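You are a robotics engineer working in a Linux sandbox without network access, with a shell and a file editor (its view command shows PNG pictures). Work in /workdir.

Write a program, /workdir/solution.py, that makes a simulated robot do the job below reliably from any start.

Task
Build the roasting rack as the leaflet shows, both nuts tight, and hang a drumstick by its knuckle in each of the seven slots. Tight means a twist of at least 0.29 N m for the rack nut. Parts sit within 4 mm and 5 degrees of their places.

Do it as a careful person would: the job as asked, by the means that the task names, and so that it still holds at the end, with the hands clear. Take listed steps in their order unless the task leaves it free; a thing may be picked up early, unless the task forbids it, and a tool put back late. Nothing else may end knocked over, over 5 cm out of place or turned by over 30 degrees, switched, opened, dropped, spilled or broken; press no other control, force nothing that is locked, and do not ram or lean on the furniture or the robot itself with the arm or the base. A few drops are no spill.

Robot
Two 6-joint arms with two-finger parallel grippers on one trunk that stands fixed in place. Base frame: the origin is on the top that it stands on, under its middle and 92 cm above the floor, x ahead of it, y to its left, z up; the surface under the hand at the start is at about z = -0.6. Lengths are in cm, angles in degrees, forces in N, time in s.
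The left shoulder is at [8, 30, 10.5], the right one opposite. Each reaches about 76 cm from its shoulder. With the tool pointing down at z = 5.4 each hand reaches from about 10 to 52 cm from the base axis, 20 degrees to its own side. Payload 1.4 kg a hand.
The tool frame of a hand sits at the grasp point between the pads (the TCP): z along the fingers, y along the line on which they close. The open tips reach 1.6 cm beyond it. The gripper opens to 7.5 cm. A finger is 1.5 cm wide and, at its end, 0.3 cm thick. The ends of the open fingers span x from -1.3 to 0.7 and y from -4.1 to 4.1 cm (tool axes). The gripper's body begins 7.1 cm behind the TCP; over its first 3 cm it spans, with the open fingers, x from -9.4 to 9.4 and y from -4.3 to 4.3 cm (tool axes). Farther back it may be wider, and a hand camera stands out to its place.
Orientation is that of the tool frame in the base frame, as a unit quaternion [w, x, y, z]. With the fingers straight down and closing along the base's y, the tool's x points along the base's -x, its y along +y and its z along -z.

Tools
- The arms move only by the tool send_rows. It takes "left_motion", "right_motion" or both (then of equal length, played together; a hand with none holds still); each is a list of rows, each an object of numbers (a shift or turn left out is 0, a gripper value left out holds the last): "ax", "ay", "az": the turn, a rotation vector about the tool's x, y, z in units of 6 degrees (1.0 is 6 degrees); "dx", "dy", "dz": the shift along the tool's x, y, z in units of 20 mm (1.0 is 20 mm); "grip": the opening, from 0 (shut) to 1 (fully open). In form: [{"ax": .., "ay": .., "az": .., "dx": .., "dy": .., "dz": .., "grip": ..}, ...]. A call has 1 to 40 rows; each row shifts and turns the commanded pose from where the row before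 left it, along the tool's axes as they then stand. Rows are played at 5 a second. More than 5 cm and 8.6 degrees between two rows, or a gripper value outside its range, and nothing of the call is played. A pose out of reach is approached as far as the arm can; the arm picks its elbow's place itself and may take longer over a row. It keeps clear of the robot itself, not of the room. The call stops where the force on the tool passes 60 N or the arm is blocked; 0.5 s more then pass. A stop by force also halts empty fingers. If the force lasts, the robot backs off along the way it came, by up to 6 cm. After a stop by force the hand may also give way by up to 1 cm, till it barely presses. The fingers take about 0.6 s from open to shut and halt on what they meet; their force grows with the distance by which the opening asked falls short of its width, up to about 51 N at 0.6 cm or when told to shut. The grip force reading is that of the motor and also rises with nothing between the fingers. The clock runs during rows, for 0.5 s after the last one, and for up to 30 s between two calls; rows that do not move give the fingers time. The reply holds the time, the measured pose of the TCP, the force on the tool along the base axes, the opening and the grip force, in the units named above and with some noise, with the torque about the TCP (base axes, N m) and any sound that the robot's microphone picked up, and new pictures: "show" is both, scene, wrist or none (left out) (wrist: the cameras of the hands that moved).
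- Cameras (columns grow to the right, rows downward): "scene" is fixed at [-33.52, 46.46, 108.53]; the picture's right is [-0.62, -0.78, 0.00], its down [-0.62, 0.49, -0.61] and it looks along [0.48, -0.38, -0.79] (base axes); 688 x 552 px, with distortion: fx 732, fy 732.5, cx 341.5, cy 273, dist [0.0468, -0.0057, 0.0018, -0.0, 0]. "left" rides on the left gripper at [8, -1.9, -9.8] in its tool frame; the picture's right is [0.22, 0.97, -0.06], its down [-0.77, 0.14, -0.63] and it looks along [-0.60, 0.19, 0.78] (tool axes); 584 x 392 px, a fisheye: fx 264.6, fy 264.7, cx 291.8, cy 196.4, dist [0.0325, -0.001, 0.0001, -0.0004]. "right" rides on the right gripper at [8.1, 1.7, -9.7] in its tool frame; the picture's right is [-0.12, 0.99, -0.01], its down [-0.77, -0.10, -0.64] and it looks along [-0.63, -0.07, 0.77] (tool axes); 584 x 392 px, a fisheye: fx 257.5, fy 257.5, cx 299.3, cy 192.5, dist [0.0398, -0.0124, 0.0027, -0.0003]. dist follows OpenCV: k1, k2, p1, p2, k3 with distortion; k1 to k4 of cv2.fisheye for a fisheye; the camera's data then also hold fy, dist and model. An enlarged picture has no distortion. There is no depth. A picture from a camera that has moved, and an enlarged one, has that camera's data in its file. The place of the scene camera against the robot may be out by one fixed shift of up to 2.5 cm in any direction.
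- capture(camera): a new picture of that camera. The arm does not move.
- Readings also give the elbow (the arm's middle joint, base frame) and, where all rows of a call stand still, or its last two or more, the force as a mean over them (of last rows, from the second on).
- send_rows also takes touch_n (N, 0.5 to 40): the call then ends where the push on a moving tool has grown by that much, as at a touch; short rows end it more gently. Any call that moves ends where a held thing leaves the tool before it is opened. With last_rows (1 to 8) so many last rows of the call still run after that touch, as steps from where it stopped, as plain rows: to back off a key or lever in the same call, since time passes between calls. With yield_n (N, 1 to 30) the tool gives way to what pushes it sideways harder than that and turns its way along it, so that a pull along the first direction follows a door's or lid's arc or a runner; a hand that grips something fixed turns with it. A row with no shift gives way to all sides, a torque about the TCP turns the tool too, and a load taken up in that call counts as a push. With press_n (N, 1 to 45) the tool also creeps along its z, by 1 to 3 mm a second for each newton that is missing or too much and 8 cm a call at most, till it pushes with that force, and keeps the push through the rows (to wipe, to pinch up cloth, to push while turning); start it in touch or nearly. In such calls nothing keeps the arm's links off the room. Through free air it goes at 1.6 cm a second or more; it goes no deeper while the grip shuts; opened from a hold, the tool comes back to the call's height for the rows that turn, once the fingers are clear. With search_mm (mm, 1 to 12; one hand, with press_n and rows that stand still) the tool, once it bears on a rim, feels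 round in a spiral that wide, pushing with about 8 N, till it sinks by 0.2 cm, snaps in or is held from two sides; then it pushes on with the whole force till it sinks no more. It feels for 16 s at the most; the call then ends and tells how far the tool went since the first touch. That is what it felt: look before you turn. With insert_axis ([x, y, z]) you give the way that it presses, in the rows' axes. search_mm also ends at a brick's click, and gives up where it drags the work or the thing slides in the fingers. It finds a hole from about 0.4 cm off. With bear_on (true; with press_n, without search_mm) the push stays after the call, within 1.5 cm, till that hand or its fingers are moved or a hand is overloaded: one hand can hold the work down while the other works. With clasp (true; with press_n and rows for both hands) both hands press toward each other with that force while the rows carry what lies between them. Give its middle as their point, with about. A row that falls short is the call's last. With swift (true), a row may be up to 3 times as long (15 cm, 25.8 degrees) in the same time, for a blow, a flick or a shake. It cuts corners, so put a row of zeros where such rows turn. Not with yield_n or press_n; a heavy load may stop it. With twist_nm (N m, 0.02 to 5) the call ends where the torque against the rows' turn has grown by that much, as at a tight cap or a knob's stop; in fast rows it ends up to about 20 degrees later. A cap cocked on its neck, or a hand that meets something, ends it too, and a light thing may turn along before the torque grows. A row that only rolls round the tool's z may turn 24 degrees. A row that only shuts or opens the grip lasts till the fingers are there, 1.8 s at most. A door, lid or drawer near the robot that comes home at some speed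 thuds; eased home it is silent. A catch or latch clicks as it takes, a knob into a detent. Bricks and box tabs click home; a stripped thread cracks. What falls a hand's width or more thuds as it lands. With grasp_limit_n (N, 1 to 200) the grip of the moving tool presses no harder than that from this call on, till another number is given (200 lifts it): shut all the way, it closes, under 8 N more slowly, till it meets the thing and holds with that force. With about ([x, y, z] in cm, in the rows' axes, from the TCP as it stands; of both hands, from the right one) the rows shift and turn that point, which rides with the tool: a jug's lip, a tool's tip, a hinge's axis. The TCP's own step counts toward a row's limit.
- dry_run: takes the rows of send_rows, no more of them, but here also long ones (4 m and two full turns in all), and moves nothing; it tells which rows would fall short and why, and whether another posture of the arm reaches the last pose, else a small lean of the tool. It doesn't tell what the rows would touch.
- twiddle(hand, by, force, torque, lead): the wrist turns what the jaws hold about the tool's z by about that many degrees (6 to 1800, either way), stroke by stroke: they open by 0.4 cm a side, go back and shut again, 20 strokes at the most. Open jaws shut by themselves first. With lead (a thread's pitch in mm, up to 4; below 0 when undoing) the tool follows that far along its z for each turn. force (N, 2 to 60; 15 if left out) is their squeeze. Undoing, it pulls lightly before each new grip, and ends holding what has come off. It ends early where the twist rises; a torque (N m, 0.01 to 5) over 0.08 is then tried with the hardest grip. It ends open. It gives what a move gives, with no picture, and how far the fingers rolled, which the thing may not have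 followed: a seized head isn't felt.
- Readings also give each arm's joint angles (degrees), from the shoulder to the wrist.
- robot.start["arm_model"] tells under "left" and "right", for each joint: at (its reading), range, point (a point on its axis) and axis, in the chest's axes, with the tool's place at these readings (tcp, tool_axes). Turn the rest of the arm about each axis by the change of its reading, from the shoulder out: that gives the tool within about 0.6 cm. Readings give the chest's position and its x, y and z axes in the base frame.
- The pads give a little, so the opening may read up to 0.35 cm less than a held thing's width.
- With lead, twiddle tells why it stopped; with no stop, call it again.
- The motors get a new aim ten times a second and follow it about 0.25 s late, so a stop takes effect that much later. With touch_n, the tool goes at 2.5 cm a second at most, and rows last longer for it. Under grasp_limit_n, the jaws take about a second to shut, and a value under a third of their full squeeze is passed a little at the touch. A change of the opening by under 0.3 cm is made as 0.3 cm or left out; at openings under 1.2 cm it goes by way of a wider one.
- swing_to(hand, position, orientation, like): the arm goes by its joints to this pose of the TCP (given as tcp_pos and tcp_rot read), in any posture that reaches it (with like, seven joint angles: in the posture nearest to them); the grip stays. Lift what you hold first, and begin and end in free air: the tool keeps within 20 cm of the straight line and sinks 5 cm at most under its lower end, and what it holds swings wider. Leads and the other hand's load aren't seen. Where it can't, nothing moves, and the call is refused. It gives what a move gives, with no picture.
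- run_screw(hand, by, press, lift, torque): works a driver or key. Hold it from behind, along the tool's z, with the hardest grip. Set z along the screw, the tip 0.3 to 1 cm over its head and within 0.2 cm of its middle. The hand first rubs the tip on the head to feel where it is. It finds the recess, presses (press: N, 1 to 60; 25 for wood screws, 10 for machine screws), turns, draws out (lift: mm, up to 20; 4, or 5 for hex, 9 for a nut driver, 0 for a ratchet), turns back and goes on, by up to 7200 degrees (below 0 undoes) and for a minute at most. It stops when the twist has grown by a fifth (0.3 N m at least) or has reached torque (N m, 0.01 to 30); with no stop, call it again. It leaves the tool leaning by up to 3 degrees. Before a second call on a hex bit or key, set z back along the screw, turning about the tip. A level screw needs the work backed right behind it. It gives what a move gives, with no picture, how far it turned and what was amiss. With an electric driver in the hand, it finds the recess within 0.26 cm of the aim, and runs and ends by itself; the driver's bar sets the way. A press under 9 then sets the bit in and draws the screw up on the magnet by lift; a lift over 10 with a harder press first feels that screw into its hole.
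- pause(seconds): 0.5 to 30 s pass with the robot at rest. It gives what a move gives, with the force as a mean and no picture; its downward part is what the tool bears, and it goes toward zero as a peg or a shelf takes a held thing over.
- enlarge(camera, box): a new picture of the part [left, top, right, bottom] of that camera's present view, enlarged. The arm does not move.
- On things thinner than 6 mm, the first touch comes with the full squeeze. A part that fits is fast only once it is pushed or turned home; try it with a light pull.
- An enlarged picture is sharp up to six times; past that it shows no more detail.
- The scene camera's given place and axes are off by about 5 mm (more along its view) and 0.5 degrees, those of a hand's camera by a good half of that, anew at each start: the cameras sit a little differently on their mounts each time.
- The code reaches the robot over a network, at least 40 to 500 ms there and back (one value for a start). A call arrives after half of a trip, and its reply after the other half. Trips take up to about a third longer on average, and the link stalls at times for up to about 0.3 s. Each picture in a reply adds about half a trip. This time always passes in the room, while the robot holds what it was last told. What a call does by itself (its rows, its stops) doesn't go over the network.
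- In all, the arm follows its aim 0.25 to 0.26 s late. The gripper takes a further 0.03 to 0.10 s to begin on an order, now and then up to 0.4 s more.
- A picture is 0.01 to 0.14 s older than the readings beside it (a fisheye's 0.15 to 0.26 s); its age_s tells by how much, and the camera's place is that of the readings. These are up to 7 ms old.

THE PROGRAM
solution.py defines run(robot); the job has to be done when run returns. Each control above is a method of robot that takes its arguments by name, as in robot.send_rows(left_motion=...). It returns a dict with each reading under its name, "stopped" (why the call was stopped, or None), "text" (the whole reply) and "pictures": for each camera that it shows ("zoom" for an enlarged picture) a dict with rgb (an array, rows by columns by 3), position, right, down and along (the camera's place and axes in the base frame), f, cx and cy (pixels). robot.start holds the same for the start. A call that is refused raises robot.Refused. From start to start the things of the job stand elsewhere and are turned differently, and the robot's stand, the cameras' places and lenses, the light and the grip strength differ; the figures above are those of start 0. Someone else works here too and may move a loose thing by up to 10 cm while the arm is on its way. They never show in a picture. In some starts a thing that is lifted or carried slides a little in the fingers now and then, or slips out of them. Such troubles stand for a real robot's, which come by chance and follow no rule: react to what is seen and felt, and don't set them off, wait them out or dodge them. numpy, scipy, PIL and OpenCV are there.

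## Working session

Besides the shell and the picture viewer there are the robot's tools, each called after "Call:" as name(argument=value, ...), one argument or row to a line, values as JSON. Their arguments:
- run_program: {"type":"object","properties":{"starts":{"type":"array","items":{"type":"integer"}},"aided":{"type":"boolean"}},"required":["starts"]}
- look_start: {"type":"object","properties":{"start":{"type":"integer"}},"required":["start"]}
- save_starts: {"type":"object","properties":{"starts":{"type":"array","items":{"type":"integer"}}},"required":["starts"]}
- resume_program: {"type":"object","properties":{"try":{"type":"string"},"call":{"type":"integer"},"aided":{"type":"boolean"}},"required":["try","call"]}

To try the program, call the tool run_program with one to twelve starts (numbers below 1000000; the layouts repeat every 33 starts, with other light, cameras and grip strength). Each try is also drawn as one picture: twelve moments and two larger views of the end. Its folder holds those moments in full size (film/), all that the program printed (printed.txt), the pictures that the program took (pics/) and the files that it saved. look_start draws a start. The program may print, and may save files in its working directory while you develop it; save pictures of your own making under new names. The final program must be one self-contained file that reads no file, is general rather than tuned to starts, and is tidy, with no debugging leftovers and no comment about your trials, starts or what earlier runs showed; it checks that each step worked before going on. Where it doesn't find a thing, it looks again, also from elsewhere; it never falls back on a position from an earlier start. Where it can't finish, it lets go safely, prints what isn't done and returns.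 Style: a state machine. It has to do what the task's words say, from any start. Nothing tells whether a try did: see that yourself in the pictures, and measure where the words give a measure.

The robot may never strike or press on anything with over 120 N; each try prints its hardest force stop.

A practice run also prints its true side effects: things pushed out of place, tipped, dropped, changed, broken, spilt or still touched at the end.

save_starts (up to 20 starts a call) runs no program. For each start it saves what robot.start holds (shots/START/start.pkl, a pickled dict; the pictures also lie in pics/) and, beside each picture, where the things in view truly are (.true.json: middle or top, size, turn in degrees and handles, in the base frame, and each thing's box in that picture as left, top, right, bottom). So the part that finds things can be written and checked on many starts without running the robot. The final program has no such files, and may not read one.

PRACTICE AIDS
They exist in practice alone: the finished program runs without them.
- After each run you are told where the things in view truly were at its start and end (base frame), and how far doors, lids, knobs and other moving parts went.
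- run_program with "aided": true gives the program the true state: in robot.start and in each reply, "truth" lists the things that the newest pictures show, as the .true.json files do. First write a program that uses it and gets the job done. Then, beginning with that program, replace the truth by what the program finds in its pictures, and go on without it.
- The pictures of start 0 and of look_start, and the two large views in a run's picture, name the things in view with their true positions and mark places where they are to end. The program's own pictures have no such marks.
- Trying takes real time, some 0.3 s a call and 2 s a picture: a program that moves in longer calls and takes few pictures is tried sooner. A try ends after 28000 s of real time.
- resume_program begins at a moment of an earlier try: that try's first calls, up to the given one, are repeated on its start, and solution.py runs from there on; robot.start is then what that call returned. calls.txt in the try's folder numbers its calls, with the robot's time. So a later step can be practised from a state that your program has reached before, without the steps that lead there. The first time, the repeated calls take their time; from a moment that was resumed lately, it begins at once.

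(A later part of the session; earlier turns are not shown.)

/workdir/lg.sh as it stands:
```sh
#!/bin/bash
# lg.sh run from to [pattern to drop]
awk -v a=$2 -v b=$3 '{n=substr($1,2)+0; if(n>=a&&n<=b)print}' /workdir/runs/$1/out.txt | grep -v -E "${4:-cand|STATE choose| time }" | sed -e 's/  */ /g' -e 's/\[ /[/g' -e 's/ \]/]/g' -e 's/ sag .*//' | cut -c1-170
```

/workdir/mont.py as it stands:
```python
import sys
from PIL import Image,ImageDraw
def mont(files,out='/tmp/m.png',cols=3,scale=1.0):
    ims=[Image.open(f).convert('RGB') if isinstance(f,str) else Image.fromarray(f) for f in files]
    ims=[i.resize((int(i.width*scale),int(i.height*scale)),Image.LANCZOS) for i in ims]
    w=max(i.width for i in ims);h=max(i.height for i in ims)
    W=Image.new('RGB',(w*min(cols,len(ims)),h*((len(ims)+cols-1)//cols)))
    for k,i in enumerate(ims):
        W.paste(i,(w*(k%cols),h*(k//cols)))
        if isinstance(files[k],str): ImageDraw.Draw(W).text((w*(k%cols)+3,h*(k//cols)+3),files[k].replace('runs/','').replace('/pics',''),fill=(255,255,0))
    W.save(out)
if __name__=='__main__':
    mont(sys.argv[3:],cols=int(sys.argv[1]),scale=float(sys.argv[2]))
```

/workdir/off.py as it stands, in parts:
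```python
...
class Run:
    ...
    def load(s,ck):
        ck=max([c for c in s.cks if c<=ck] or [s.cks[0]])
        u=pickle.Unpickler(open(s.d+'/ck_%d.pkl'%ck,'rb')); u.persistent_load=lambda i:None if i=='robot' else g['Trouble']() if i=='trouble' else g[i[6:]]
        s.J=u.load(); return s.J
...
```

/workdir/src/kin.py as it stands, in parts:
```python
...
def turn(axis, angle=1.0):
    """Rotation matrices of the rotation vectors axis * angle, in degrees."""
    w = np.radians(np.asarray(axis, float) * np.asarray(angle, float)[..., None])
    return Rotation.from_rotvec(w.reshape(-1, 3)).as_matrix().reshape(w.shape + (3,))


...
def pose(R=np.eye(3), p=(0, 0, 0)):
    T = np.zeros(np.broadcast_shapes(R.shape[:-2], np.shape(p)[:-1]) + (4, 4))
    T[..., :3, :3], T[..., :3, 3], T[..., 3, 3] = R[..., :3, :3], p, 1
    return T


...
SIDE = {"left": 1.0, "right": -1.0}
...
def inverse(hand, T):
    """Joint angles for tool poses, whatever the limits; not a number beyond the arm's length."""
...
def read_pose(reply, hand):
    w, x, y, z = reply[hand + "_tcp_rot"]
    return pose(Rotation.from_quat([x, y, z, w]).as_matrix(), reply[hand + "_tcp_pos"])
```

Call:
run_program(
  starts=[35,42,58,65,33,49,56,45],
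)

```text
start 35: the program ran to its end; ended at 1215 s after 854 calls; force stops 0; side effects: none; picture: runs/024_start35/film.png
truly, at the start (base frame, cm): drip tray middle [18.0, -15.3, 1.3], turned -84.0 degrees; rack post middle [32.5, -1.7, 7.9], turned 9.0 degrees; rack post middle [35.9, -23.8, 7.9], turned 99.0 degrees; slotted rail middle [42.0, -11.7, 2.0], turned -87.0 degrees; chicken drumstick middle [14.9, 9.1, 2.2], turned -174.0 degrees; chicken drumstick middle [21.8, 9.9, 2.2], turned -174.0 degrees; chicken drumstick middle [28.7, 10.7, 2.2], turned -174.0 degrees; chicken drumstick middle [21.1, -43.1, 2.2], turned 1.0 degrees; chicken drumstick middle [28.0, -43.0, 2.2], turned 1.0 degrees; chicken drumstick middle [34.8, -43.0, 2.2], turned 1.0 degrees; chicken drumstick middle [41.6, -43.1, 2.0], turned 1.0 degrees; rack nut middle [32.1, -7.1, 1.5], turned 119.0 degrees; rack nut middle [34.1, -20.6, 1.5], turned -119.0 degrees; kettle lid middle [36.6, 35.8, 21.3], turned to -0.0 degrees (shut 0.0, open 82.0); kettle middle [36.6, 33.0, 11.2], turned -88.0 degrees; long chicken board middle [31.3, -41.3, 0.2], turned -68.0 degrees
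truly, at the end (base frame, cm): drip tray middle [18.1, -15.3, 1.3], turned -84.0 degrees; rack post middle [16.9, -3.6, 7.5], turned 4.0 degrees; rack post middle [19.2, -27.0, 7.5], turned 95.0 degrees; slotted rail middle [18.1, -15.4, 13.5], turned -84.0 degrees; chicken drumstick middle [16.0, -12.7, 9.2], turned 111.0 degrees; chicken drumstick middle [19.2, -9.7, 9.2], turned 98.0 degrees; chicken drumstick middle [17.1, -23.9, 9.2], turned 174.0 degrees; chicken drumstick middle [20.5, -20.9, 9.2], turned 111.0 degrees; chicken drumstick middle [15.8, -7.1, 9.2], turned 147.0 degrees; chicken drumstick middle [16.7, -18.3, 9.2], turned 133.0 degrees; chicken drumstick middle [20.0, -15.2, 9.2], turned 97.0 degrees; rack nut middle [16.9, -3.6, 14.5], turned 9.0 degrees; rack nut middle [19.2, -27.0, 14.5], turned 108.0 degrees; kettle lid middle [36.6, 35.8, 21.3], turned to -0.0 degrees (shut 0.0, open 82.0); kettle middle [36.6, 33.0, 11.2], turned -88.0 degrees; kettle switch middle [27.0, 30.3, 3.7], turned to 0.0 degrees (shut 0.0, open 14.0)
truly, parts that move: kettle lid turns from 0 (shut) to 82 (open) degrees: -0 at the start, -0 to -0 on the way, -0 at the end; kettle switch turns from 0 (shut) to 14 (open) degrees: 0 at the start, 0 to 0 on the way, 0 at the end; front left burner knob turns from 0 (shut) to 180 (open) degrees: 0 at the start, 0 to 0 on the way, 0 at the end
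Done: the rack is built and loaded.

start 42: the program ran to its end; ended at 1132 s after 631 calls; force stops 0; side effects: none; picture: runs/024_start42/film.png
truly, at the start (base frame, cm): drip tray middle [18.1, -15.1, 0.6], turned -77.0 degrees; rack post middle [30.8, 0.4, 7.8], turned 101.0 degrees; rack post middle [34.6, -21.5, 7.8], turned 94.0 degrees; slotted rail middle [41.0, -9.6, 1.3], turned -87.0 degrees; chicken drumstick middle [10.5, 9.6, 1.6], turned -173.0 degrees; chicken drumstick middle [17.4, 10.4, 1.6], turned -173.0 degrees; chicken drumstick middle [24.3, 11.3, 1.6], turned -173.0 degrees; chicken drumstick middle [20.7, -40.0, 1.6], turned 9.0 degrees; chicken drumstick middle [27.9, -38.8, 1.6], turned 9.0 degrees; chicken drumstick middle [35.1, -37.6, 1.6], turned 9.0 degrees; chicken drumstick middle [42.3, -36.4, 1.6], turned 9.0 degrees; rack nut middle [32.4, -7.0, 0.8], turned 89.0 degrees; rack nut middle [34.0, -14.1, 0.8], turned -125.0 degrees; kettle middle [31.4, 34.4, 10.4], turned -82.0 degrees; kettle lid middle [31.1, 37.2, 20.5], turned to -0.0 degrees (shut 0.0, open 82.0); kettle base middle [31.1, 37.5, 0.2], turned -81.0 degrees
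truly, at the end (base frame, cm): drip tray middle [25.2, -12.8, 0.6], turned -99.0 degrees; rack post middle [27.4, -0.3, 7.4], turned 81.0 degrees; rack post middle [23.4, -25.4, 7.4], turned 81.0 degrees; slotted rail middle [25.6, -12.9, 13.8], turned -99.0 degrees; chicken drumstick middle [10.5, 9.6, 1.6], turned -173.0 degrees; chicken drumstick middle [17.4, 10.4, 1.6], turned -173.0 degrees; chicken drumstick middle [24.3, 11.3, 1.6], turned -173.0 degrees; chicken drumstick middle [20.7, -40.0, 1.6], turned 9.0 degrees; chicken drumstick middle [27.9, -38.8, 1.6], turned 9.0 degrees; chicken drumstick middle [35.1, -37.6, 1.6], turned 9.0 degrees; chicken drumstick middle [42.3, -36.4, 1.6], turned 9.0 degrees; rack nut middle [28.6, -1.3, 15.1], turned 68.0 degrees; rack nut middle [23.6, -25.4, 14.9], turned -157.0 degrees; kettle lid middle [31.1, 37.2, 20.5], turned to -0.0 degrees (shut 0.0, open 82.0); front left burner knob middle [26.5, -60.9, -0.2], turned to 0.0 degrees (shut 0.0, open 180.0); back left burner knob middle [27.9, -69.8, -0.2], turned to 0.0 degrees (shut 0.0, open 180.0)
truly, parts that move: kettle lid turns from 0 (shut) to 82 (open) degrees: -0 at the start, -0 to -0 on the way, -0 at the end; kettle switch turns from 0 (shut) to 14 (open) degrees: 0 at the start, 0 to 0 on the way, 0 at the end; front left burner knob turns from 0 (shut) to 180 (open) degrees: 0 at the start, 0 to 0 on the way, 0 at the end; back left burner knob turns from 0 (shut) to 180 (open) degrees: 0 at the start, 0 to 0 on the way, 0 at the end
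fit_nut: no hand can move the nut
move_part: there is no room for the nut
fit_nut: the nut is not where it was
fit_nut: the nut is not where it was
fit_nut: the fingers have missed the nut
fit_nut: no hand can move the nut
move_part: no hand can move the nut
move_part: no hand can move the nut
fit_nut: the nut is not where it was
fit_nut: no hand can move the nut
CUT

start 58: the program ran to its end; ended at 1363 s after 862 calls; force stops 0; side effects: none; picture: runs/024_start58/film.png
truly, at the start (base frame, cm): drip tray middle [19.5, -4.8, 1.0], turned -98.0 degrees; rack post middle [37.3, 6.3, 7.5], turned -179.0 degrees; rack post middle [37.0, -15.7, 7.5], turned 89.0 degrees; slotted rail middle [44.9, -5.2, 1.6], turned -95.0 degrees; chicken drumstick middle [19.3, 20.2, 1.9], turned 173.0 degrees; chicken drumstick middle [27.0, 19.3, 1.9], turned 173.0 degrees; chicken drumstick middle [34.7, 18.4, 1.9], turned 173.0 degrees; chicken drumstick middle [17.2, -27.2, 2.0], turned 156.0 degrees; chicken drumstick middle [23.4, -29.5, 2.0], turned -38.0 degrees; chicken drumstick middle [30.1, -31.6, 2.0], turned 169.0 degrees; chicken drumstick middle [38.5, -29.8, 2.0], turned -177.0 degrees; rack nut middle [36.5, 3.0, 1.1], turned 162.0 degrees; rack nut middle [37.5, -10.7, 1.1], turned 115.0 degrees; long chicken board middle [27.7, -30.0, 0.0], turned -96.0 degrees; short chicken board middle [27.0, 19.4, -0.1], turned -97.0 degrees; kettle switch middle [35.5, 38.8, 3.3], turned to 0.0 degrees (shut 0.0, open 14.0)
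truly, at the end (base frame, cm): drip tray middle [19.7, -2.5, 1.0], turned -96.0 degrees; rack post middle [20.9, 9.0, 7.1], turned 83.0 degrees; rack post middle [18.3, -14.0, 7.1], turned 173.0 degrees; slotted rail middle [19.6, -2.5, 13.0], turned -96.0 degrees; chicken drumstick middle [18.2, 0.4, 8.7], turned 54.0 degrees; chicken drumstick middle [22.1, 2.8, 8.7], turned 99.0 degrees; chicken drumstick middle [18.8, 5.9, 8.7], turned 69.0 degrees; chicken drumstick middle [23.9, -20.8, 1.4], turned 125.0 degrees; chicken drumstick middle [21.5, -2.7, 8.7], turned 99.0 degrees; chicken drumstick middle [17.1, -10.6, 8.7], turned 99.0 degrees; chicken drumstick middle [17.6, -5.1, 8.7], turned 99.0 degrees; rack nut middle [18.3, -14.0, 13.9], turned 15.0 degrees; rack nut middle [20.9, 9.0, 13.9], turned 2.0 degrees; kettle lid middle [45.5, 43.5, 21.0], turned to -0.0 degrees (shut 0.0, open 82.0); long chicken board middle [28.1, -30.0, 0.0], turned -96.0 degrees; kettle switch middle [35.5, 38.8, 3.3], turned to 0.0 degrees (shut 0.0, open 14.0)
truly, parts that move: kettle switch turns from 0 (shut) to 14 (open) degrees: 0 at the start, 0 to 0 on the way, 0 at the end; kettle lid turns from 0 (shut) to 82 (open) degrees: -0 at the start, -0 to -0 on the way, -0 at the end; front left burner knob turns from 0 (shut) to 180 (open) degrees: 0 at the start, 0 to 0 on the way, 0 at the end
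hang_drumstick: the fingers have missed the drumstick
hang_drumstick: the drumstick does not hang straight
Not done: 1 of 7 drumstick(s)

start 65: the program ran to its end; ended at 1501 s after 928 calls; force stops 0; side effects: none; picture: runs/024_start65/film.png
truly, at the start (base frame, cm): drip tray middle [21.5, -32.5, 1.0], turned -97.0 degrees; rack post middle [34.6, -22.6, 8.1], turned 92.0 degrees; rack post middle [35.4, -46.6, 8.1], turned 92.0 degrees; slotted rail middle [43.2, -34.7, 1.7], turned -101.0 degrees; chicken drumstick middle [22.2, -6.5, 2.0], turned -3.0 degrees; chicken drumstick middle [28.3, -6.8, 2.0], turned -4.0 degrees; chicken drumstick middle [35.8, -5.6, 2.0], turned -33.0 degrees; chicken drumstick middle [17.8, -58.8, 1.9], turned 2.0 degrees; chicken drumstick middle [25.1, -58.5, 1.9], turned 2.0 degrees; chicken drumstick middle [32.3, -58.2, 1.9], turned 2.0 degrees; chicken drumstick middle [39.6, -58.0, 1.9], turned 2.0 degrees; rack nut middle [34.9, -29.7, 1.2], turned -180.0 degrees; rack nut middle [34.6, -33.8, 1.2], turned 43.0 degrees; rack parts board middle [39.7, -34.4, 0.9], turned -88.0 degrees; kettle lid middle [45.7, 16.8, 20.9], turned to -0.0 degrees (shut 0.0, open 82.0); kettle middle [45.2, 14.1, 10.8], turned -100.0 degrees
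truly, at the end (base frame, cm): drip tray middle [21.3, -32.8, 1.0], turned -99.0 degrees; rack post middle [23.1, -20.3, 7.7], turned 81.0 degrees; slotted rail middle [20.8, -32.8, 14.1], turned -99.0 degrees; chicken drumstick middle [20.8, -6.2, 2.0], turned -38.0 degrees; chicken drumstick middle [22.7, -12.6, 1.8], turned -91.0 degrees; chicken drumstick middle [23.8, -33.2, 9.5], turned -84.0 degrees; chicken drumstick middle [19.5, -29.4, 9.4], turned 66.0 degrees; chicken drumstick middle [20.1, -23.5, 9.4], turned 96.0 degrees; chicken drumstick middle [17.3, -41.4, 9.4], turned 64.0 degrees; chicken drumstick middle [18.3, -35.4, 9.4], turned 40.0 degrees; rack nut middle [22.9, -20.3, 15.2], turned -115.0 degrees; rack nut middle [18.8, -45.2, 15.2], turned 169.0 degrees; kettle lid middle [45.7, 16.8, 20.9], turned to -0.0 degrees (shut 0.0, open 82.0); kettle switch middle [35.3, 13.3, 3.2], turned to 0.0 degrees (shut 0.0, open 14.0); kettle middle [45.2, 14.1, 10.8], turned -100.0 degrees; long chicken board middle [31.2, -59.0, -0.2], turned -85.0 degrees
truly, parts that move: kettle lid turns from 0 (shut) to 82 (open) degrees: -0 at the start, -0 to -0 on the way, -0 at the end; kettle switch turns from 0 (shut) to 14 (open) degrees: 0 at the start, 0 to 0 on the way, 0 at the end; front left burner knob turns from 0 (shut) to 180 (open) degrees: 0 at the start, 0 to 0 on the way, 0 at the end; back left burner knob turns from 0 (shut) to 180 (open) degrees: 0 at the start, 0 to 0 on the way, 0 at the end; dial turns from 0 (shut) to 355 (open) degrees: 0 at the start, 0 to 0 on the way, 0 at the end
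stand_post: the post is not where it was
fit_nut: the arm fell short
hang_drumstick: the fingers have missed the drumstick
hang_drumstick: there is no free way
hang_drumstick: the drumstick does not hang straight
hang_drumstick: the drumstick does not hang straight
recover: stopped in row 7 (right hand): the held thing left the tool; the commanded pose is now the measured one
Not done: 2 of 7 drumstick(s)

start 33: the program ran to its end; ended at 818 s after 541 calls; force stops 0; side effects: none; picture: runs/024_start33/film.png
truly, at the start (base frame, cm): drip tray middle [19.9, 4.0, 0.8], turned -86.0 degrees; rack post middle [35.7, 14.2, 7.4], turned 99.0 degrees; rack post middle [40.1, -5.6, 7.4], turned 109.0 degrees; slotted rail middle [44.0, 5.9, 1.4], turned 98.0 degrees; chicken drumstick middle [19.0, 28.9, 1.7], turned -3.0 degrees; chicken drumstick middle [26.0, 29.9, 1.7], turned -157.0 degrees; chicken drumstick middle [33.1, 27.6, 1.7], turned -6.0 degrees; chicken drumstick middle [27.4, -24.1, 1.8], turned 166.0 degrees; chicken drumstick middle [34.1, -22.9, 1.8], turned -168.0 degrees; chicken drumstick middle [42.5, -24.4, 1.8], turned -156.0 degrees; rack nut middle [35.1, 6.3, 1.0], turned -66.0 degrees; rack nut middle [36.4, 0.5, 1.0], turned 43.0 degrees; long chicken board middle [31.5, -22.6, -0.2], turned -93.0 degrees; short chicken board middle [26.0, 28.3, -0.3], turned -86.0 degrees; front left burner knob middle [26.5, -43.4, 0.1], turned to 0.0 degrees (shut 0.0, open 180.0); kettle switch middle [30.3, 48.0, 3.2], turned to 0.0 degrees (shut 0.0, open 14.0)
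truly, at the end (base frame, cm): drip tray middle [32.9, 1.5, 0.8], turned -165.0 degrees; rack post middle [44.3, 4.6, 7.1], turned -75.0 degrees; rack post middle [21.5, -1.6, 7.1], turned 15.0 degrees; slotted rail middle [32.9, 1.6, 13.0], turned -165.0 degrees; chicken drumstick middle [19.0, 28.9, 1.7], turned -3.0 degrees; chicken drumstick middle [26.0, 29.9, 1.7], turned -157.0 degrees; chicken drumstick middle [33.1, 27.6, 1.7], turned -6.0 degrees; chicken drumstick middle [18.7, -21.8, 1.8], turned -28.0 degrees; chicken drumstick middle [27.4, -24.1, 1.8], turned 166.0 degrees; chicken drumstick middle [34.1, -22.9, 1.8], turned -168.0 degrees; chicken drumstick middle [42.5, -24.4, 1.8], turned -156.0 degrees; rack nut middle [21.5, -1.6, 14.0], turned 146.0 degrees; rack nut middle [55.5, 3.3, 1.0], turned 43.0 degrees; short chicken board middle [26.0, 28.3, -0.3], turned -86.0 degrees; kettle lid middle [39.6, 53.9, 20.8], turned to -0.0 degrees (shut 0.0, open 82.0); long chicken board middle [31.5, -22.6, -0.2], turned -93.0 degrees
truly, parts that move: front left burner knob turns from 0 (shut) to 180 (open) degrees: 0 at the start, 0 to 0 on the way, 0 at the end; kettle switch turns from 0 (shut) to 14 (open) degrees: 0 at the start, 0 to 0 on the way, 0 at the end; kettle lid turns from 0 (shut) to 82 (open) degrees: -0 at the start, -0 to -0 on the way, -0 at the end; back left burner knob turns from 0 (shut) to 180 (open) degrees: 0 at the start, 0 to 0 on the way, 0 at the end; top left unit drawer slides from 0 (shut) to 475 (open) mm: 0 at the start, 0 to 0 on the way, 0 at the end
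fit_nut: the fingers have missed the nut
fit_nut: the nut is not where it was
fit_nut: the nut is not where it was
Not done: 7 of 7 drumstick(s), 2 of 2 nut(s)

start 49: the program ran to its end; ended at 655 s after 334 calls; force stops 0; side effects: none; picture: runs/024_start49/film.png
truly, at the start (base frame, cm): drip tray middle [20.5, -17.1, 1.3], turned -94.0 degrees; rack post middle [34.3, -5.5, 8.6], turned 85.0 degrees; rack post middle [32.1, -30.3, 8.6], turned 85.0 degrees; slotted rail middle [41.3, -18.4, 2.0], turned -103.0 degrees; chicken drumstick middle [22.5, 8.3, 2.3], turned 176.0 degrees; chicken drumstick middle [29.5, 7.9, 2.3], turned 176.0 degrees; chicken drumstick middle [36.6, 7.4, 2.3], turned 176.0 degrees; chicken drumstick middle [18.0, -44.4, 2.2], turned -2.0 degrees; chicken drumstick middle [24.9, -44.6, 2.2], turned -2.0 degrees; chicken drumstick middle [31.7, -44.8, 2.2], turned -2.0 degrees; chicken drumstick middle [38.6, -44.9, 2.2], turned -2.0 degrees; rack nut middle [33.8, -14.2, 1.4], turned 7.0 degrees; rack nut middle [32.4, -19.3, 1.4], turned 51.0 degrees; rack parts board middle [38.0, -18.3, 1.2], turned -95.0 degrees; long chicken board middle [31.0, -45.9, 0.0], turned -87.0 degrees; kettle switch middle [34.5, 26.5, 3.5], turned to 0.0 degrees (shut 0.0, open 14.0)
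truly, at the end (base frame, cm): drip tray middle [20.3, -13.7, 1.3], turned -95.0 degrees; rack post middle [22.6, -26.5, 1.8], turned 85.0 degrees; rack post middle [21.3, -0.6, 8.2], turned 175.0 degrees; slotted rail middle [41.9, -12.7, 2.0], turned -101.0 degrees; chicken drumstick middle [22.6, 9.5, 2.3], turned -175.0 degrees; chicken drumstick middle [29.7, 10.1, 2.3], turned -176.0 degrees; chicken drumstick middle [36.7, 10.6, 2.3], turned -176.0 degrees; chicken drumstick middle [18.0, -44.4, 2.2], turned -2.0 degrees; chicken drumstick middle [24.9, -44.6, 2.2], turned -2.0 degrees; chicken drumstick middle [31.7, -44.8, 2.2], turned -2.0 degrees; chicken drumstick middle [38.6, -44.9, 2.2], turned -2.0 degrees; rack nut middle [34.2, -8.9, 1.4], turned 9.0 degrees; rack nut middle [33.1, -14.0, 1.4], turned 54.0 degrees; rack parts board middle [38.6, -12.7, 1.2], turned -92.0 degrees; short chicken board middle [29.7, 10.2, 0.1], turned -85.0 degrees; long chicken board middle [31.0, -45.9, 0.0], turned -87.0 degrees
truly, parts that move: kettle switch turns from 0 (shut) to 14 (open) degrees: 0 at the start, 0 to 0 on the way, 0 at the end; kettle lid turns from 0 (shut) to 82 (open) degrees: -0 at the start, -0 to -0 on the way, -0 at the end; top left unit drawer slides from 0 (shut) to 475 (open) mm: 0 at the start, 0 to 0 on the way, 0 at the end
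stand_post: the post is not where it was
stand_post: no hand can move the post
stand_post: no hand can move the post
stand_post: no hand can move the post
stand_post: no hand can move the post
stand_post: the tray is not where it was
stand_post: the tray is not where it was
stand_post: the post is not where it was
stand_post: no hand can move the post
stand_post: no hand can move the post
CUT

start 56: the program ran to its end; ended at 1317 s after 822 calls; force stops 0; side effects: none; picture: runs/024_start56/film.png
truly, at the start (base frame, cm): drip tray middle [20.7, -2.2, 1.3], turned -82.0 degrees; rack post middle [35.7, 14.7, 8.6], turned 10.0 degrees; rack post middle [37.1, -9.7, 8.6], turned 106.0 degrees; slotted rail middle [44.9, 0.5, 2.0], turned 89.0 degrees; chicken drumstick middle [18.3, 23.3, 2.2], turned -170.0 degrees; chicken drumstick middle [25.8, 24.6, 2.2], turned -170.0 degrees; chicken drumstick middle [33.4, 26.0, 2.2], turned -170.0 degrees; chicken drumstick middle [23.7, -26.4, 2.3], turned 8.0 degrees; chicken drumstick middle [30.6, -25.5, 2.3], turned 8.0 degrees; chicken drumstick middle [37.5, -24.5, 2.3], turned 8.0 degrees; chicken drumstick middle [44.4, -23.6, 2.3], turned 8.0 degrees; rack nut middle [35.9, 2.1, 1.5], turned -34.0 degrees; rack nut middle [38.1, -4.8, 1.5], turned 113.0 degrees; long chicken board middle [33.1, -26.7, 0.1], turned -82.0 degrees; short chicken board middle [25.8, 24.7, 0.1], turned -80.0 degrees; kettle middle [36.3, 47.5, 11.1], turned -82.0 degrees
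truly, at the end (base frame, cm): drip tray middle [20.7, -2.2, 1.3], turned -82.0 degrees; rack post middle [18.9, 10.7, 8.2], turned -84.0 degrees; rack post middle [22.5, -15.1, 8.2], turned 97.0 degrees; slotted rail middle [20.7, -2.2, 14.8], turned -82.0 degrees; chicken drumstick middle [16.1, 24.9, 2.2], turned 143.0 degrees; chicken drumstick middle [17.6, 6.9, 10.0], turned 53.0 degrees; chicken drumstick middle [21.6, 4.3, 10.0], turned -127.0 degrees; chicken drumstick middle [24.0, -8.1, 10.0], turned 83.0 degrees; chicken drumstick middle [19.0, -5.6, 10.0], turned 144.0 degrees; chicken drumstick middle [19.9, -11.7, 10.0], turned 113.0 degrees; rack nut middle [22.5, -15.1, 15.9], turned 132.0 degrees; rack nut middle [18.9, 10.7, 15.9], turned -12.0 degrees; short chicken board middle [25.8, 24.6, 0.1], turned -79.0 degrees; kettle switch middle [27.0, 43.8, 3.5], turned to 0.0 degrees (shut 0.0, open 14.0); kettle lid middle [35.9, 50.3, 21.2], turned to -0.0 degrees (shut 0.0, open 82.0); kettle middle [36.3, 47.5, 11.1], turned -82.0 degrees
truly, parts that move: kettle lid turns from 0 (shut) to 82 (open) degrees: -0 at the start, -0 to -0 on the way, -0 at the end; front left burner knob turns from 0 (shut) to 180 (open) degrees: 0 at the start, 0 to 0 on the way, 0 at the end; kettle switch turns from 0 (shut) to 14 (open) degrees: 0 at the start, 0 to 0 on the way, 0 at the end; top left unit drawer slides from 0 (shut) to 475 (open) mm: 0 at the start, 0 to 0 on the way, 0 at the end
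hang_drumstick: the drumstick does not hang straight
hang_drumstick: no hand can move the drumstick
move_part: stopped in row 4 (left hand): the held thing left the tool; the commanded pose is now the measured one
recover: stopped in row 5 (left hand): the held thing left the tool; the commanded pose is now the measured one
hang_drumstick: there is no free way
hang_drumstick: there is no free way
hang_drumstick: there is no free way
hang_drumstick: the drumstick does not hang straight
hang_drumstick: there is no room to lean the hand
search: there is no free way
CUT

start 45: the program ran to its end; ended at 748 s after 390 calls; force stops 0; side effects: none; picture: runs/024_start45/film.png
truly, at the start (base frame, cm): drip tray middle [19.1, 0.7, 1.2], turned -104.0 degrees; rack post middle [38.1, 9.8, 7.7], turned 75.0 degrees; rack post middle [32.6, -11.3, 7.7], turned 75.0 degrees; slotted rail middle [42.4, -3.0, 1.9], turned 75.0 degrees; chicken drumstick middle [21.9, 24.4, 2.2], turned -16.0 degrees; chicken drumstick middle [29.8, 24.5, 2.2], turned 5.0 degrees; chicken drumstick middle [35.7, 22.3, 2.2], turned -5.0 degrees; chicken drumstick middle [18.1, -26.1, 2.1], turned -3.0 degrees; chicken drumstick middle [25.5, -26.5, 2.1], turned -3.0 degrees; chicken drumstick middle [32.9, -26.9, 2.1], turned -3.0 degrees; chicken drumstick middle [40.2, -27.3, 2.1], turned -3.0 degrees; rack nut middle [38.1, 2.8, 1.4], turned -15.0 degrees; rack nut middle [33.7, -6.0, 1.4], turned -171.0 degrees; long chicken board middle [30.7, -28.1, 0.2], turned -108.0 degrees; short chicken board middle [27.9, 24.1, 0.2], turned -95.0 degrees; kettle switch middle [38.1, 41.9, 3.6], turned to 0.0 degrees (shut 0.0, open 14.0)
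truly, at the end (base frame, cm): drip tray middle [19.1, 0.7, 1.2], turned -104.0 degrees; rack post middle [45.6, 8.2, 2.7], turned 78.0 degrees; rack post middle [21.8, 11.9, 7.3], turned 166.0 degrees; slotted rail middle [42.4, -3.0, 1.9], turned 75.0 degrees; chicken drumstick middle [21.9, 24.4, 2.2], turned -16.0 degrees; chicken drumstick middle [29.8, 24.5, 2.2], turned 5.0 degrees; chicken drumstick middle [35.7, 22.3, 2.2], turned -5.0 degrees; chicken drumstick middle [18.1, -26.1, 2.1], turned -3.0 degrees; chicken drumstick middle [25.5, -26.5, 2.1], turned -3.0 degrees; chicken drumstick middle [32.9, -26.9, 2.1], turned -3.0 degrees; chicken drumstick middle [40.2, -27.3, 2.1], turned -3.0 degrees; rack nut middle [38.1, 2.8, 1.4], turned -14.0 degrees; rack nut middle [33.7, -6.0, 1.4], turned -171.0 degrees; long chicken board middle [30.7, -28.1, 0.2], turned -108.0 degrees; front left burner knob middle [18.1, -47.3, 0.6], turned to 0.0 degrees (shut 0.0, open 180.0); kettle lid middle [48.3, 46.1, 21.3], turned to -0.0 degrees (shut 0.0, open 82.0)
truly, parts that move: kettle switch turns from 0 (shut) to 14 (open) degrees: 0 at the start, 0 to 0 on the way, 0 at the end; kettle lid turns from 0 (shut) to 82 (open) degrees: -0 at the start, -0 to -0 on the way, -0 at the end; front left burner knob turns from 0 (shut) to 180 (open) degrees: 0 at the start, 0 to 0 on the way, 0 at the end
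stand_post: the post does not go in
stand_post: the post does not go in
stand_post: no hand can move the post
stand_post: no hand can move the post
stand_post: no hand can move the post
stand_post: no hand can move the post
stand_post: no hand can move the post
stand_post: no hand can move the post
stand_post: no hand can move the post
stand_post: no hand can move the post
CUT
```

```bash
cd /workdir && cp solution.py /tmp/sol_024.py; ./lg.sh 024_start45 55 260 | cut -c1-130 | head -120
```

```text
[60] adopt post [32.99 -10.56 0.79] [0. -0. 1.] 0.45 0.76
[60] adopt post [38.12 10.65 0.68] [-0. 0. 1.] 0.42 0.70
[60] adopt nut [38.21 3.62 0.72] [-0. 0. 1.] 0.62 0.89
[60] adopt nut [34.03 -5.26 0.75] [0. -0. 1.] 0.61 0.92
[60] STATE stand_post
[60] fetch post [38.12 10.65 0.68] left 0.97 z [0.33 -0.08 -0.94]
[65] fit1 post [37.63 10.72 0.88] d [-0.33 0.04 0.2] [0.2 1.08 0.94] sup 0.80 0.48 127 L
[68] miss [0.02 -0.04 -0.02] [1.3 -0.5 -0.6]
[69] open -0.05 57.90
[73] fit2 post [22.24 12.15 5.01] d [-0.09 -0. -0.02] [-0.11 -1.55 0.1] sup 0.94 0.59 89 LL
[73] fit3 tray [19.31 1.18 -0.] d [0.03 0.05 -0.] [-0. 0. 0.05] sup 1.00 0.69 39 LL
[79] fit4 post [21.77 12.64 3.17] d [-0.04 -0.04 0.01] [-0.18 -0.36 0.1] sup 0.99 0.62 93 LL
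[79] fit5 tray [19.3 1.18 -0.] d [-0.01 0. -0.] [-0. 0. -0.03] sup 1.00 0.63 26 LL
[79] above [-0.05 0.28 0.33]
[85] fit6 post [21.78 12.63 3.16] d [0.04 -0.01 0.02] [-0.12 0.87 0.07] sup 0.98 0.65 93 LL
[85] fit7 tray [19.29 1.19 -0.] d [0. 0. -0.] [-0. 0. -0.03] sup 1.00 0.63 25 LL
[85] above [-0.04 0.26 0.32]
[91] fit8 post [21.79 11.77 3.4] d [-0.08 0.03 -0.02] [-0.16 -1.53 0.17] sup 0.99 0.61 89 LL
[91] fit9 tray [19.3 1.18 -0.] d [0.01 -0.01 -0.] [-0. 0. 0.02] sup 1.00 0.67 33 LL
[91] above [-0.04 -0.59 0.56]
[92] below [-0.07 -0.47 0.11] [0.1 0.7 11.5]
[93] circled [0.04 -0.44 0.12] [-0.8 0. 7.7]
[94] circled [0.08 -0.44 0.15] [0.2 -1.3 7.8]
[95] circled [0.12 -0.41 0.15] [-0.1 -0.8 7.7]
[96] circled [0.12 -0.39 0.13] [0. -0.4 7.9]
[99] fit10 post [21.65 12.31 4.48] d [-0.09 -0.02 -0.02] [-0.04 -1.59 0.06] sup 1.00 0.65 92 LL
[99] fit11 tray [19.3 1.17 -0.] d [0. -0.01 -0.] [-0. 0. -0.03] sup 1.00 0.66 32 LL
[106] fit12 post [21.83 12.63 3.19] d [0. -0.01 0.01] [0.25 -0.01 -0.1] sup 0.99 0.67 96 LL
[106] fit13 tray [19.3 1.18 -0.] d [-0. 0.01 -0.] [-0. 0. -0.01] sup 1.00 0.64 26 LL
[106] above [-0. 0.27 0.35]
[112] fit14 post [21.84 12.65 3.23] d [0.06 -0.04 0.01] [0.59 0.94 -0.24] sup 0.90 0.59 96 LL
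[112] fit15 tray [19.3 1.18 -0.] d [0. 0. -0.] [-0. 0. 0.01] sup 1.00 0.64 26 LL
[112] above [0.01 0.29 0.39]
[118] fit16 post [21.95 11.59 3.43] d [-0.14 0.04 -0.] [-0.24 -2.3 0.21] sup 0.96 0.58 89 LL
[118] fit17 tray [19.32 1.17 -0.] d [0. -0.01 -0.] [-0. 0. 0.08] sup 0.94 0.63 34 LL
[118] above [0.12 -0.76 0.59]
[119] below [0.11 -0.59 -0.11] [-0.7 2. 9.6]
[120] circled [0.21 -0.52 -0.08] [-0.3 -0.2 6.6]
[121] circled [0.21 -0.52 -0.08] [0.8 -1.2 6.4]
[122] circled [0.27 -0.5 -0.08] [-0.6 -1.2 8.5]
[123] circled [0.31 -0.46 -0.08] [-1.5 -1.8 4.4]
[126] fit18 post [21.83 12.37 4.69] d [-0.08 -0.02 -0.02] [-0.08 -1.42 0.07] sup 0.98 0.62 94 LL
[126] fit19 tray [19.32 1.17 -0.] d [0. -0. -0.] [-0. 0. 0.01] sup 1.00 0.66 33 LL
[133] fit20 post [21.82 12.62 3.19] d [0.01 -0.02 0.02] [0.14 0.3 -0.06] sup 0.98 0.65 96 LL
[133] fit21 tray [19.31 1.17 -0.] d [-0.01 0.01 -0.] [-0. 0. -0.03] sup 1.00 0.63 26 LL
[133] above [-0.01 0.27 0.35]
[139] fit22 post [21.83 12.63 3.19] d [0.06 -0.03 0.01] [0.17 1.23 -0.16] sup 0.93 0.63 97 LL
[139] fit23 tray [19.3 1.18 -0.] d [-0. 0. -0.] [-0. 0. -0.02] sup 1.00 0.63 24 LL
[139] above [-0. 0.27 0.36]
[144] fit24 post [21.83 12.66 3.22] d [0.14 -0.06 0.03] [0.37 2.51 -0.22] sup 0.91 0.61 95 LL
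[144] fit25 tray [19.3 1.18 -0.] d [0. 0. -0.] [-0. 0. -0.01] sup 1.00 0.63 26 LL
[144] above [0. 0.3 0.39]
[145] below [-0. 0.14 -0.22] [0.3 0.8 6.8]
[146] circled [0.01 0.17 -0.24] [0.5 -0.5 5.9]
[147] circled [0.03 0.14 -0.22] [0.3 -0.7 7.7]
[148] circled [0.04 0.14 -0.22] [0.4 -0.2 4.5]
[149] circled [0.06 0.17 -0.23] [0.4 0.1 7.1]
[152] fit26 post [21.65 11.46 4.86] d [-0.11 -0.01 -0.03] [0.06 -2.07 0.02] sup 1.00 0.61 85 LL
[152] fit27 tray [19.3 1.17 -0.] d [0. -0.01 -0.] [-0. 0. -0.] sup 1.00 0.70 46 LL
[159] fit28 post [21.81 12.57 3.1] d [-0.06 0.01 -0.01] [-0.03 -1.06 0.04] sup 1.00 0.69 96 LL
[159] fit29 tray [19.3 1.17 -0.] d [0. -0. -0.] [-0. 0. -0.01] sup 1.00 0.62 24 LL
[159] above [-0.02 0.22 0.26]
[164] fit30 post [21.83 12.64 3.21] d [0. -0.02 0.] [0.14 0.04 -0.11] sup 0.99 0.64 95 LL
[164] fit31 tray [19.3 1.17 -0.] d [-0. 0. -0.] [-0. 0. 0.01] sup 1.00 0.63 26 LL
[164] above [-0. 0.29 0.38]
[170] fit32 post [21.84 12.6 3.15] d [0.07 -0.02 0.01] [0.47 1.22 -0.2] sup 0.89 0.59 96 LL
[170] fit33 tray [19.31 1.17 -0.] d [0. -0. -0.] [-0. 0. 0.] sup 1.00 0.63 26 LL
[170] above [0. 0.25 0.32]
[171] below [0.05 0.08 -0.2] [0.8 0.3 6.1]
[172] circled [0.06 0.11 -0.18] [2. -1.4 7.]
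[173] circled [0.11 0.12 -0.21] [-0.2 -1.3 4.6]
[174] circled [0.15 0.12 -0.21] [1. -1.2 5.4]
[175] circled [0.16 0.17 -0.22] [-0.8 -1.6 5.5]
[176] TROUBLE stand_post the post does not go in
[176] STATE recover
[178] STATE stand_post
[181] fit34 post [21.91 11.39 5.51] d [-0.11 0.02 -0.04] [-0.13 -2.14 0.09] sup 1.00 0.59 87 LL
[181] fit35 tray [19.3 1.17 -0.] d [0. -0.01 -0.] [-0. 0. -0.02] sup 1.00 0.70 46 LL
[188] fit36 post [21.86 12.66 3.27] d [-0.03 -0. -0.02] [0.35 -0.83 -0.12] sup 0.92 0.57 96 LL
[188] fit37 tray [19.31 1.17 -0.] d [0. 0. -0.] [-0. 0. 0.03] sup 1.00 0.62 26 LL
[188] above [0.02 0.32 0.43]
[194] fit38 post [22.04 12.56 3.17] d [0.03 -0. 0.02] [-0.1 0.76 -0.01] sup 0.83 0.53 96 LL
[194] fit39 tray [19.33 1.17 -0.] d [0. 0. -0.] [-0. 0. 0.08] sup 1.00 0.65 28 LL
[194] above [0.21 0.21 0.33]
[200] fit40 post [21.83 12.64 3.21] d [0.11 -0.04 0.02] [0.39 1.91 -0.2] sup 0.89 0.61 96 LL
[200] fit41 tray [19.32 1.17 -0.01] d [-0.01 0. -0.] [-0. 0. -0.01] sup 1.00 0.63 26 LL
[200] above [0. 0.29 0.37]
[201] below [0.01 0.15 -0.2] [0.7 0.2 7.5]
[202] circled [0.1 0.17 -0.21] [-0.7 -0.1 7.]
[203] circled [0.1 0.16 -0.21] [0. -0.2 5.1]
[204] circled [0.07 0.2 -0.23] [0.7 -0.2 6.3]
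[205] circled [0.09 0.17 -0.23] [0.9 -0.1 5.5]
[208] fit42 post [21.64 11.5 4.88] d [-0.11 0.02 -0.03] [-0.11 -1.98 0.1] sup 1.00 0.60 87 LL
[208] fit43 tray [19.32 1.15 -0.01] d [0.01 -0.02 -0.] [-0. 0. -0.04] sup 1.00 0.69 46 LL
[213] fit44 post [21.82 12.61 3.18] d [-0.04 -0.01 -0.] [0.04 -0.58 0.03] sup 0.99 0.68 96 LL
[213] fit45 tray [19.31 1.17 -0.01] d [-0.01 0.01 -0.] [-0. 0. -0.02] sup 1.00 0.63 25 LL
[213] above [-0.01 0.27 0.34]
[219] fit46 post [21.86 12.62 3.21] d [0.07 -0.01 0.01] [0.55 1.1 -0.19] sup 0.85 0.54 97 LL
[219] fit47 tray [19.32 1.16 -0.01] d [0.01 -0. -0.] [-0. 0. 0.02] sup 1.00 0.63 26 LL
[219] above [0.02 0.28 0.37]
[224] fit48 post [21.83 11.57 3.4] d [-0.11 0.01 -0.03] [-0.18 -2.06 0.14] sup 1.00 0.62 89 LL
[224] fit49 tray [19.32 1.16 -0.01] d [-0. 0. -0.] [-0. 0. 0.02] sup 1.00 0.67 34 LL
[224] above [-0.01 -0.77 0.56]
[225] below [-0.15 -0.58 -0.11] [-0.1 1.2 11.4]
[226] circled [-0.03 -0.5 -0.05] [0.8 -0.6 8.7]
[227] circled [-0.01 -0.52 -0.08] [0.3 -2.1 6.5]
[228] circled [-0. -0.48 -0.08] [-0.6 0.5 6.1]
[229] circled [0.06 -0.48 -0.09] [0.3 -1.1 5.5]
[232] fit50 post [21.92 13.15 4.13] d [0.21 -0.03 0.37] [-0.26 1.77 -0.18] sup 0.94 0.62 103 LL
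[232] fit51 tray [19.31 1.16 -0.01] d [-0.01 -0. -0.] [-0. 0. -0.02] sup 1.00 0.64 24 LL
[239] fit52 post [21.66 11.47 3.78] d [-0.09 0.02 -0.03] [-0.16 -1.64 0.12] sup 0.98 0.62 87 LL
[239] fit53 tray [19.32 1.17 -0.01] d [0.01 0. -0.] [0. 0. -0.02] sup 1.00 0.68 38 LL
[239] above [-0.18 -0.87 0.94]
[243] fit54 post [21.82 12.58 3.12] d [-0.05 0.01 -0.01] [0.09 -0.98 0.01] sup 1.00 0.67 96 LL
[243] fit55 tray [19.31 1.17 -0.01] d [-0.01 -0. -0.] [-0. 0. -0.01] sup 1.00 0.62 24 LL
[243] above [-0.01 0.24 0.29]
[248] fit56 post [21.86 12.66 3.27] d [0.02 -0.03 -0.] [0.54 0.26 -0.2] sup 0.88 0.56 95 LL
[248] fit57 tray [19.31 1.16 -0.01] d [0.01 -0. -0.] [-0. 0. 0.] sup 1.00 0.63 26 LL
[248] above [0.02 0.32 0.43]
[249] below [0.07 0.29 -0.16] [-0.5 0.5 4.8]
```

```bash
cd /workdir && cat off.py; cat > jq.py <<'E'
# jq.py run from to : commanded vs read joint angles per call
import sys,pickle
exec(open('/workdir/src/kin.py').read())
np.set_printoptions(precision=2,suppress=True,linewidth=220)
def table(run):
    L=pickle.load(open(f'/workdir/runs/{run}/log.pkl','rb')); C={h:read_pose(L[0][2],h) for h in SIDE}; out=[]
    for i,(n,k,r) in enumerate(L):
        if n=='swing_to': C[k['hand']]=read_pose({k['hand']+'_tcp_pos':k['position'],k['hand']+'_tcp_rot':k['orientation']},k['hand'])
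        if n=='send_rows':
            h='left' if 'left_motion' in k else 'right'; rows=k[h+'_motion']
            for w in rows: C[h]=C[h]@pose(turn(np.array([w['ax'],w['ay'],w['az']])*6),np.array([w['dx'],w['dy'],w['dz']])*2)
            out.append((i,h,len(rows),inverse(h,C[h]),inverse(h,read_pose(r,h)),r,rows[0].get('grip')))
    return out
if __name__=='__main__':
    for i,h,n,c,q,r,g in table(sys.argv[1]):
        if int(sys.argv[2])<=i<=int(sys.argv[3]):
            f=lambda v,d=1:' '.join('%.*f'%(d,x) for x in v)
            print(i,h[0],n,'q',f(q),'| c-q',f(c-q),'| p',f(r[h+'_tcp_pos']),'| F',f(r[h+'_wrist_force'],0),'tz %.2f'%r[h+'_ft_torque'][2],'op %.2f'%r[h+'_opening'],'' if g is None else 'G%.1f'%(g*7.5),r['stopped'] or '')
E
python jq.py 024_start45 70 97; python jq.py 024_start45 128 146
```

```text
# offline replay helper: R=Run('022_start0',ck); R.view(call) ; code namespace g
import os,pickle,glob,numpy as np,cv2
from PIL import Image
from mont import mont
import __main__
np.set_printoptions(precision=2,suppress=True,linewidth=200)
g=__main__.__dict__
exec(''.join(open('/workdir/src/%s.py'%x).read() for x in 'kin cam fit find arm room plan job'.split()),g)
g['P']=lambda *a:print(*['%.2f'%x if isinstance(x,float) else x for x in a])
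class Run:
    def __init__(s,name,ck=None,offset=0):
        s.d=d='/workdir/runs/'+name; s.L=L=pickle.load(open(d+'/log.pkl','rb'))
        fs=sorted(glob.glob(d+'/pics/*_zoom.png'),key=lambda f:int(os.path.basename(f).split('_')[0]))
        s.calls=[i for i,(n,k,r) in enumerate(L) if i and 'zoom' in r['pictures']]
        s.files=dict(zip(s.calls,fs[:len(s.calls)] if not offset else fs[len(fs)-len(s.calls):]))
        s.cks=sorted(int(f.split('_')[-1][:-4]) for f in glob.glob(d+'/ck_*.pkl'))
        if ck is not None: s.load(ck)
    def load(s,ck):
        ck=max([c for c in s.cks if c<=ck] or [s.cks[0]])
        u=pickle.Unpickler(open(s.d+'/ck_%d.pkl'%ck,'rb')); u.persistent_load=lambda i:None if i=='robot' else g['Trouble']() if i=='trouble' else g[i[6:]]
        s.J=u.load(); return s.J
    def view(s,c,play=None):
        n,k,r=s.L[c]; p=dict(r['pictures']['zoom'],rgb=np.array(Image.open(s.files[c]).convert('RGB'))); h=k['camera']
        op=[x[2][h+'_opening'] for x in s.L[:c] if h+'_opening' in x[2]][-1]
        C=s.J.calibration; v=C.view(p,h,op)
        if play is None and s.L[c-1][0]=='enlarge' and s.L[c-1][1]['camera']==h:
            w=s.view(c-1); C.place(v,w.play); v.doubt=w.doubt
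        else: C.locate(v)
        return v
def over(v,outline,T,s,im=None,c=(0,255,0)):
    im=v.rgb.copy() if im is None else im
    for e in g['visible_edges'](g['OUTLINES'][outline] if isinstance(outline,str) else outline,T,s,v)[0]:
        cv2.polylines(im,[np.clip(v.project(g['apply'](T,np.array([e[0]*.75+e[1]*.25,e[0]*.25+e[1]*.75])))*16,-1e6,1e6).astype(np.int32).reshape(-1,1,2)],False,c,1,cv2.LINE_AA,4)
    return im
70 l 7 q -33.2 13.2 83.0 63.8 5.0 22.7 | c-q 0.1 0.7 -1.2 0.5 -0.0 0.0 | p 37.2 9.3 15.4 | F -3 2 -3 tz -0.01 op 1.06  
71 l 23 q -45.3 -12.9 108.4 71.3 -18.0 -52.8 | c-q -0.2 -0.3 0.3 0.3 -0.5 -0.4 | p 21.6 11.6 15.6 | F 2 -2 0 tz 0.02 op 1.06  
74 l 4 q -46.1 -13.3 112.8 68.3 -17.7 -52.6 | c-q -0.1 0.2 -0.1 -0.1 0.4 -0.0 | p 21.1 11.8 13.8 | F 2 -1 0 tz -0.02 op 1.06  
75 l 1 q -46.1 -13.3 112.8 68.2 -17.7 -52.6 | c-q -0.0 0.5 -0.6 -0.2 0.3 -0.5 | p 21.1 11.8 13.8 | F -0 2 -2 tz -0.01 op 1.06  
76 l 1 q -46.0 -13.0 112.7 68.3 -17.8 -52.9 | c-q -0.1 0.2 -0.5 -0.2 0.3 -0.3 | p 21.2 11.7 13.7 | F -1 2 -1 tz 0.01 op 1.06  
77 l 1 q -46.1 -13.1 112.6 68.3 -17.6 -52.9 | c-q -0.2 -0.5 -0.4 -0.3 0.3 0.0 | p 21.2 11.7 13.8 | F 2 0 1 tz -0.01 op 1.06  
80 l 1 q -45.9 -13.6 112.7 67.8 -18.2 -53.0 | c-q 0.6 -0.6 0.7 -0.4 -0.7 -0.8 | p 21.3 11.6 14.0 | F 0 -2 0 tz 0.03 op 1.06  
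81 l 1 q -45.6 -13.7 113.1 67.7 -18.5 -53.1 | c-q 0.6 0.3 0.3 0.3 -0.7 -0.9 | p 21.2 11.7 13.8 | F -0 -0 1 tz 0.03 op 1.06  
82 l 1 q -45.5 -13.4 113.1 67.8 -18.6 -53.3 | c-q 0.6 0.3 -0.7 0.3 -0.6 -0.8 | p 21.3 11.7 13.7 | F -3 1 -2 tz 0.04 op 1.06  
83 l 1 q -45.4 -13.4 112.9 68.0 -18.6 -53.3 | c-q 0.5 -0.5 -0.6 0.1 -0.6 -0.8 | p 21.3 11.7 13.8 | F -1 0 -2 tz 0.00 op 1.06  
86 l 1 q -44.4 -14.2 113.1 67.6 -19.8 -54.1 | c-q 0.4 -0.6 0.7 -0.5 -0.7 -0.6 | p 21.4 11.7 14.1 | F 0 -0 0 tz 0.04 op 1.06  
87 l 1 q -44.5 -14.2 113.4 67.3 -19.7 -53.9 | c-q 0.4 0.2 0.5 -0.2 -0.7 -0.3 | p 21.4 11.7 13.9 | F 1 -1 0 tz 0.01 op 1.06  
88 l 1 q -44.5 -14.1 113.3 67.5 -19.7 -53.9 | c-q 0.6 -0.1 0.0 0.2 -0.9 -0.7 | p 21.4 11.7 13.9 | F -0 1 -1 tz 0.01 op 1.06  
89 l 1 q -44.2 -14.2 113.4 67.4 -20.2 -54.0 | c-q 0.3 -0.3 0.3 0.1 -0.4 -0.6 | p 21.4 11.7 13.9 | F 1 -1 1 tz 0.04 op 1.06  
92 l 9 q -45.5 -14.3 114.4 66.3 -18.8 -52.7 | c-q -0.2 1.5 2.3 -1.8 1.1 -0.3 | p 21.2 11.6 13.5 | F 0 1 12 tz -0.01 op 1.06  
93 l 12 q -45.3 -14.6 114.6 66.1 -18.9 -53.1 | c-q 0.5 0.7 2.0 -0.8 0.5 -1.0 | p 21.3 11.7 13.5 | F -1 0 8 tz 0.06 op 1.06  
94 l 12 q -44.5 -14.7 114.7 66.2 -19.5 -53.8 | c-q 0.1 0.8 2.0 -0.7 1.1 -0.7 | p 21.4 11.8 13.5 | F 0 -1 8 tz 0.02 op 1.06  
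95 l 12 q -44.7 -14.8 114.7 66.2 -19.2 -53.7 | c-q 0.7 0.8 2.0 -0.5 0.7 -1.2 | p 21.4 11.8 13.5 | F -0 -1 8 tz 0.01 op 1.06  
96 l 12 q -44.1 -14.7 114.7 66.3 -19.9 -54.4 | c-q 0.4 0.7 2.0 -0.6 1.3 -0.9 | p 21.4 11.9 13.5 | F 0 -0 8 tz 0.05 op 1.06  
97 l 7 q -45.7 -12.4 108.7 71.8 -18.3 -53.1 | c-q -0.0 0.1 -0.5 0.3 0.5 0.1 | p 21.2 11.7 15.2 | F -1 2 -2 tz -0.01 op 1.06  
128 l 1 q -46.3 -13.1 112.2 68.3 -17.4 -52.6 | c-q 0.5 0.1 0.3 -0.1 -0.6 -0.7 | p 21.3 11.6 14.0 | F 1 -1 0 tz 0.02 op 1.06  
129 l 1 q -46.3 -13.1 112.2 68.6 -17.4 -52.6 | c-q 0.5 -0.1 -0.7 0.4 -0.7 -0.9 | p 21.2 11.7 13.9 | F -2 -0 -2 tz 0.04 op 1.06  
130 l 1 q -45.9 -13.1 112.0 68.6 -18.0 -53.2 | c-q 0.2 -0.2 -0.6 0.2 -0.2 -0.3 | p 21.3 11.7 14.1 | F 1 0 -1 tz -0.03 op 1.06  
131 l 1 q -46.0 -13.1 112.0 68.6 -17.8 -53.0 | c-q -0.0 -0.1 -0.2 0.1 0.4 0.1 | p 21.3 11.7 14.0 | F -1 1 0 tz -0.03 op 1.06  
134 l 1 q -45.3 -14.3 112.7 67.8 -18.7 -53.2 | c-q 0.7 -0.4 0.4 -0.1 -0.7 -0.8 | p 21.3 11.6 14.2 | F 0 -1 1 tz 0.04 op 1.06  
135 l 1 q -45.2 -14.0 112.7 68.1 -18.9 -53.3 | c-q 0.7 0.4 0.1 0.3 -0.7 -0.9 | p 21.3 11.7 14.1 | F -1 0 0 tz 0.03 op 1.06  
136 l 1 q -45.0 -14.0 112.8 67.9 -19.0 -53.4 | c-q 0.5 -0.3 0.1 -0.1 -0.7 -0.9 | p 21.4 11.7 14.1 | F -0 -1 -0 tz 0.03 op 1.06  
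137 l 1 q -45.0 -13.9 112.8 68.0 -19.0 -53.6 | c-q 0.3 -0.2 -0.4 0.1 -0.7 -0.6 | p 21.3 11.7 14.1 | F -0 0 -2 tz 0.00 op 1.06  
140 l 1 q -44.4 -14.4 112.7 67.7 -20.0 -54.3 | c-q 0.5 -0.7 0.7 -0.4 -0.7 -0.6 | p 21.5 11.6 14.3 | F 2 -2 1 tz 0.04 op 1.06  
141 l 1 q -44.4 -14.4 113.1 67.6 -20.0 -53.9 | c-q 0.3 -0.2 0.5 -0.3 -0.5 -0.4 | p 21.4 11.7 14.1 | F -0 0 -1 tz -0.01 op 1.06  
142 l 1 q -44.4 -14.3 113.0 67.7 -20.1 -54.3 | c-q 0.2 -0.2 0.0 -0.3 -0.3 -0.5 | p 21.4 11.7 14.1 | F -0 -1 -2 tz 0.00 op 1.06  
145 l 8 q -43.7 -16.4 116.1 65.1 -20.9 -54.4 | c-q 0.5 0.4 1.6 -1.8 -0.9 -0.8 | p 21.3 11.8 13.6 | F 0 1 7 tz 0.03 op 1.06  
146 l 12 q -42.9 -16.4 116.2 65.2 -21.6 -54.9 | c-q 0.4 0.5 1.5 -1.0 -0.4 -1.1 | p 21.4 11.9 13.5 | F 0 -0 6 tz 0.02 op 1.06  
```

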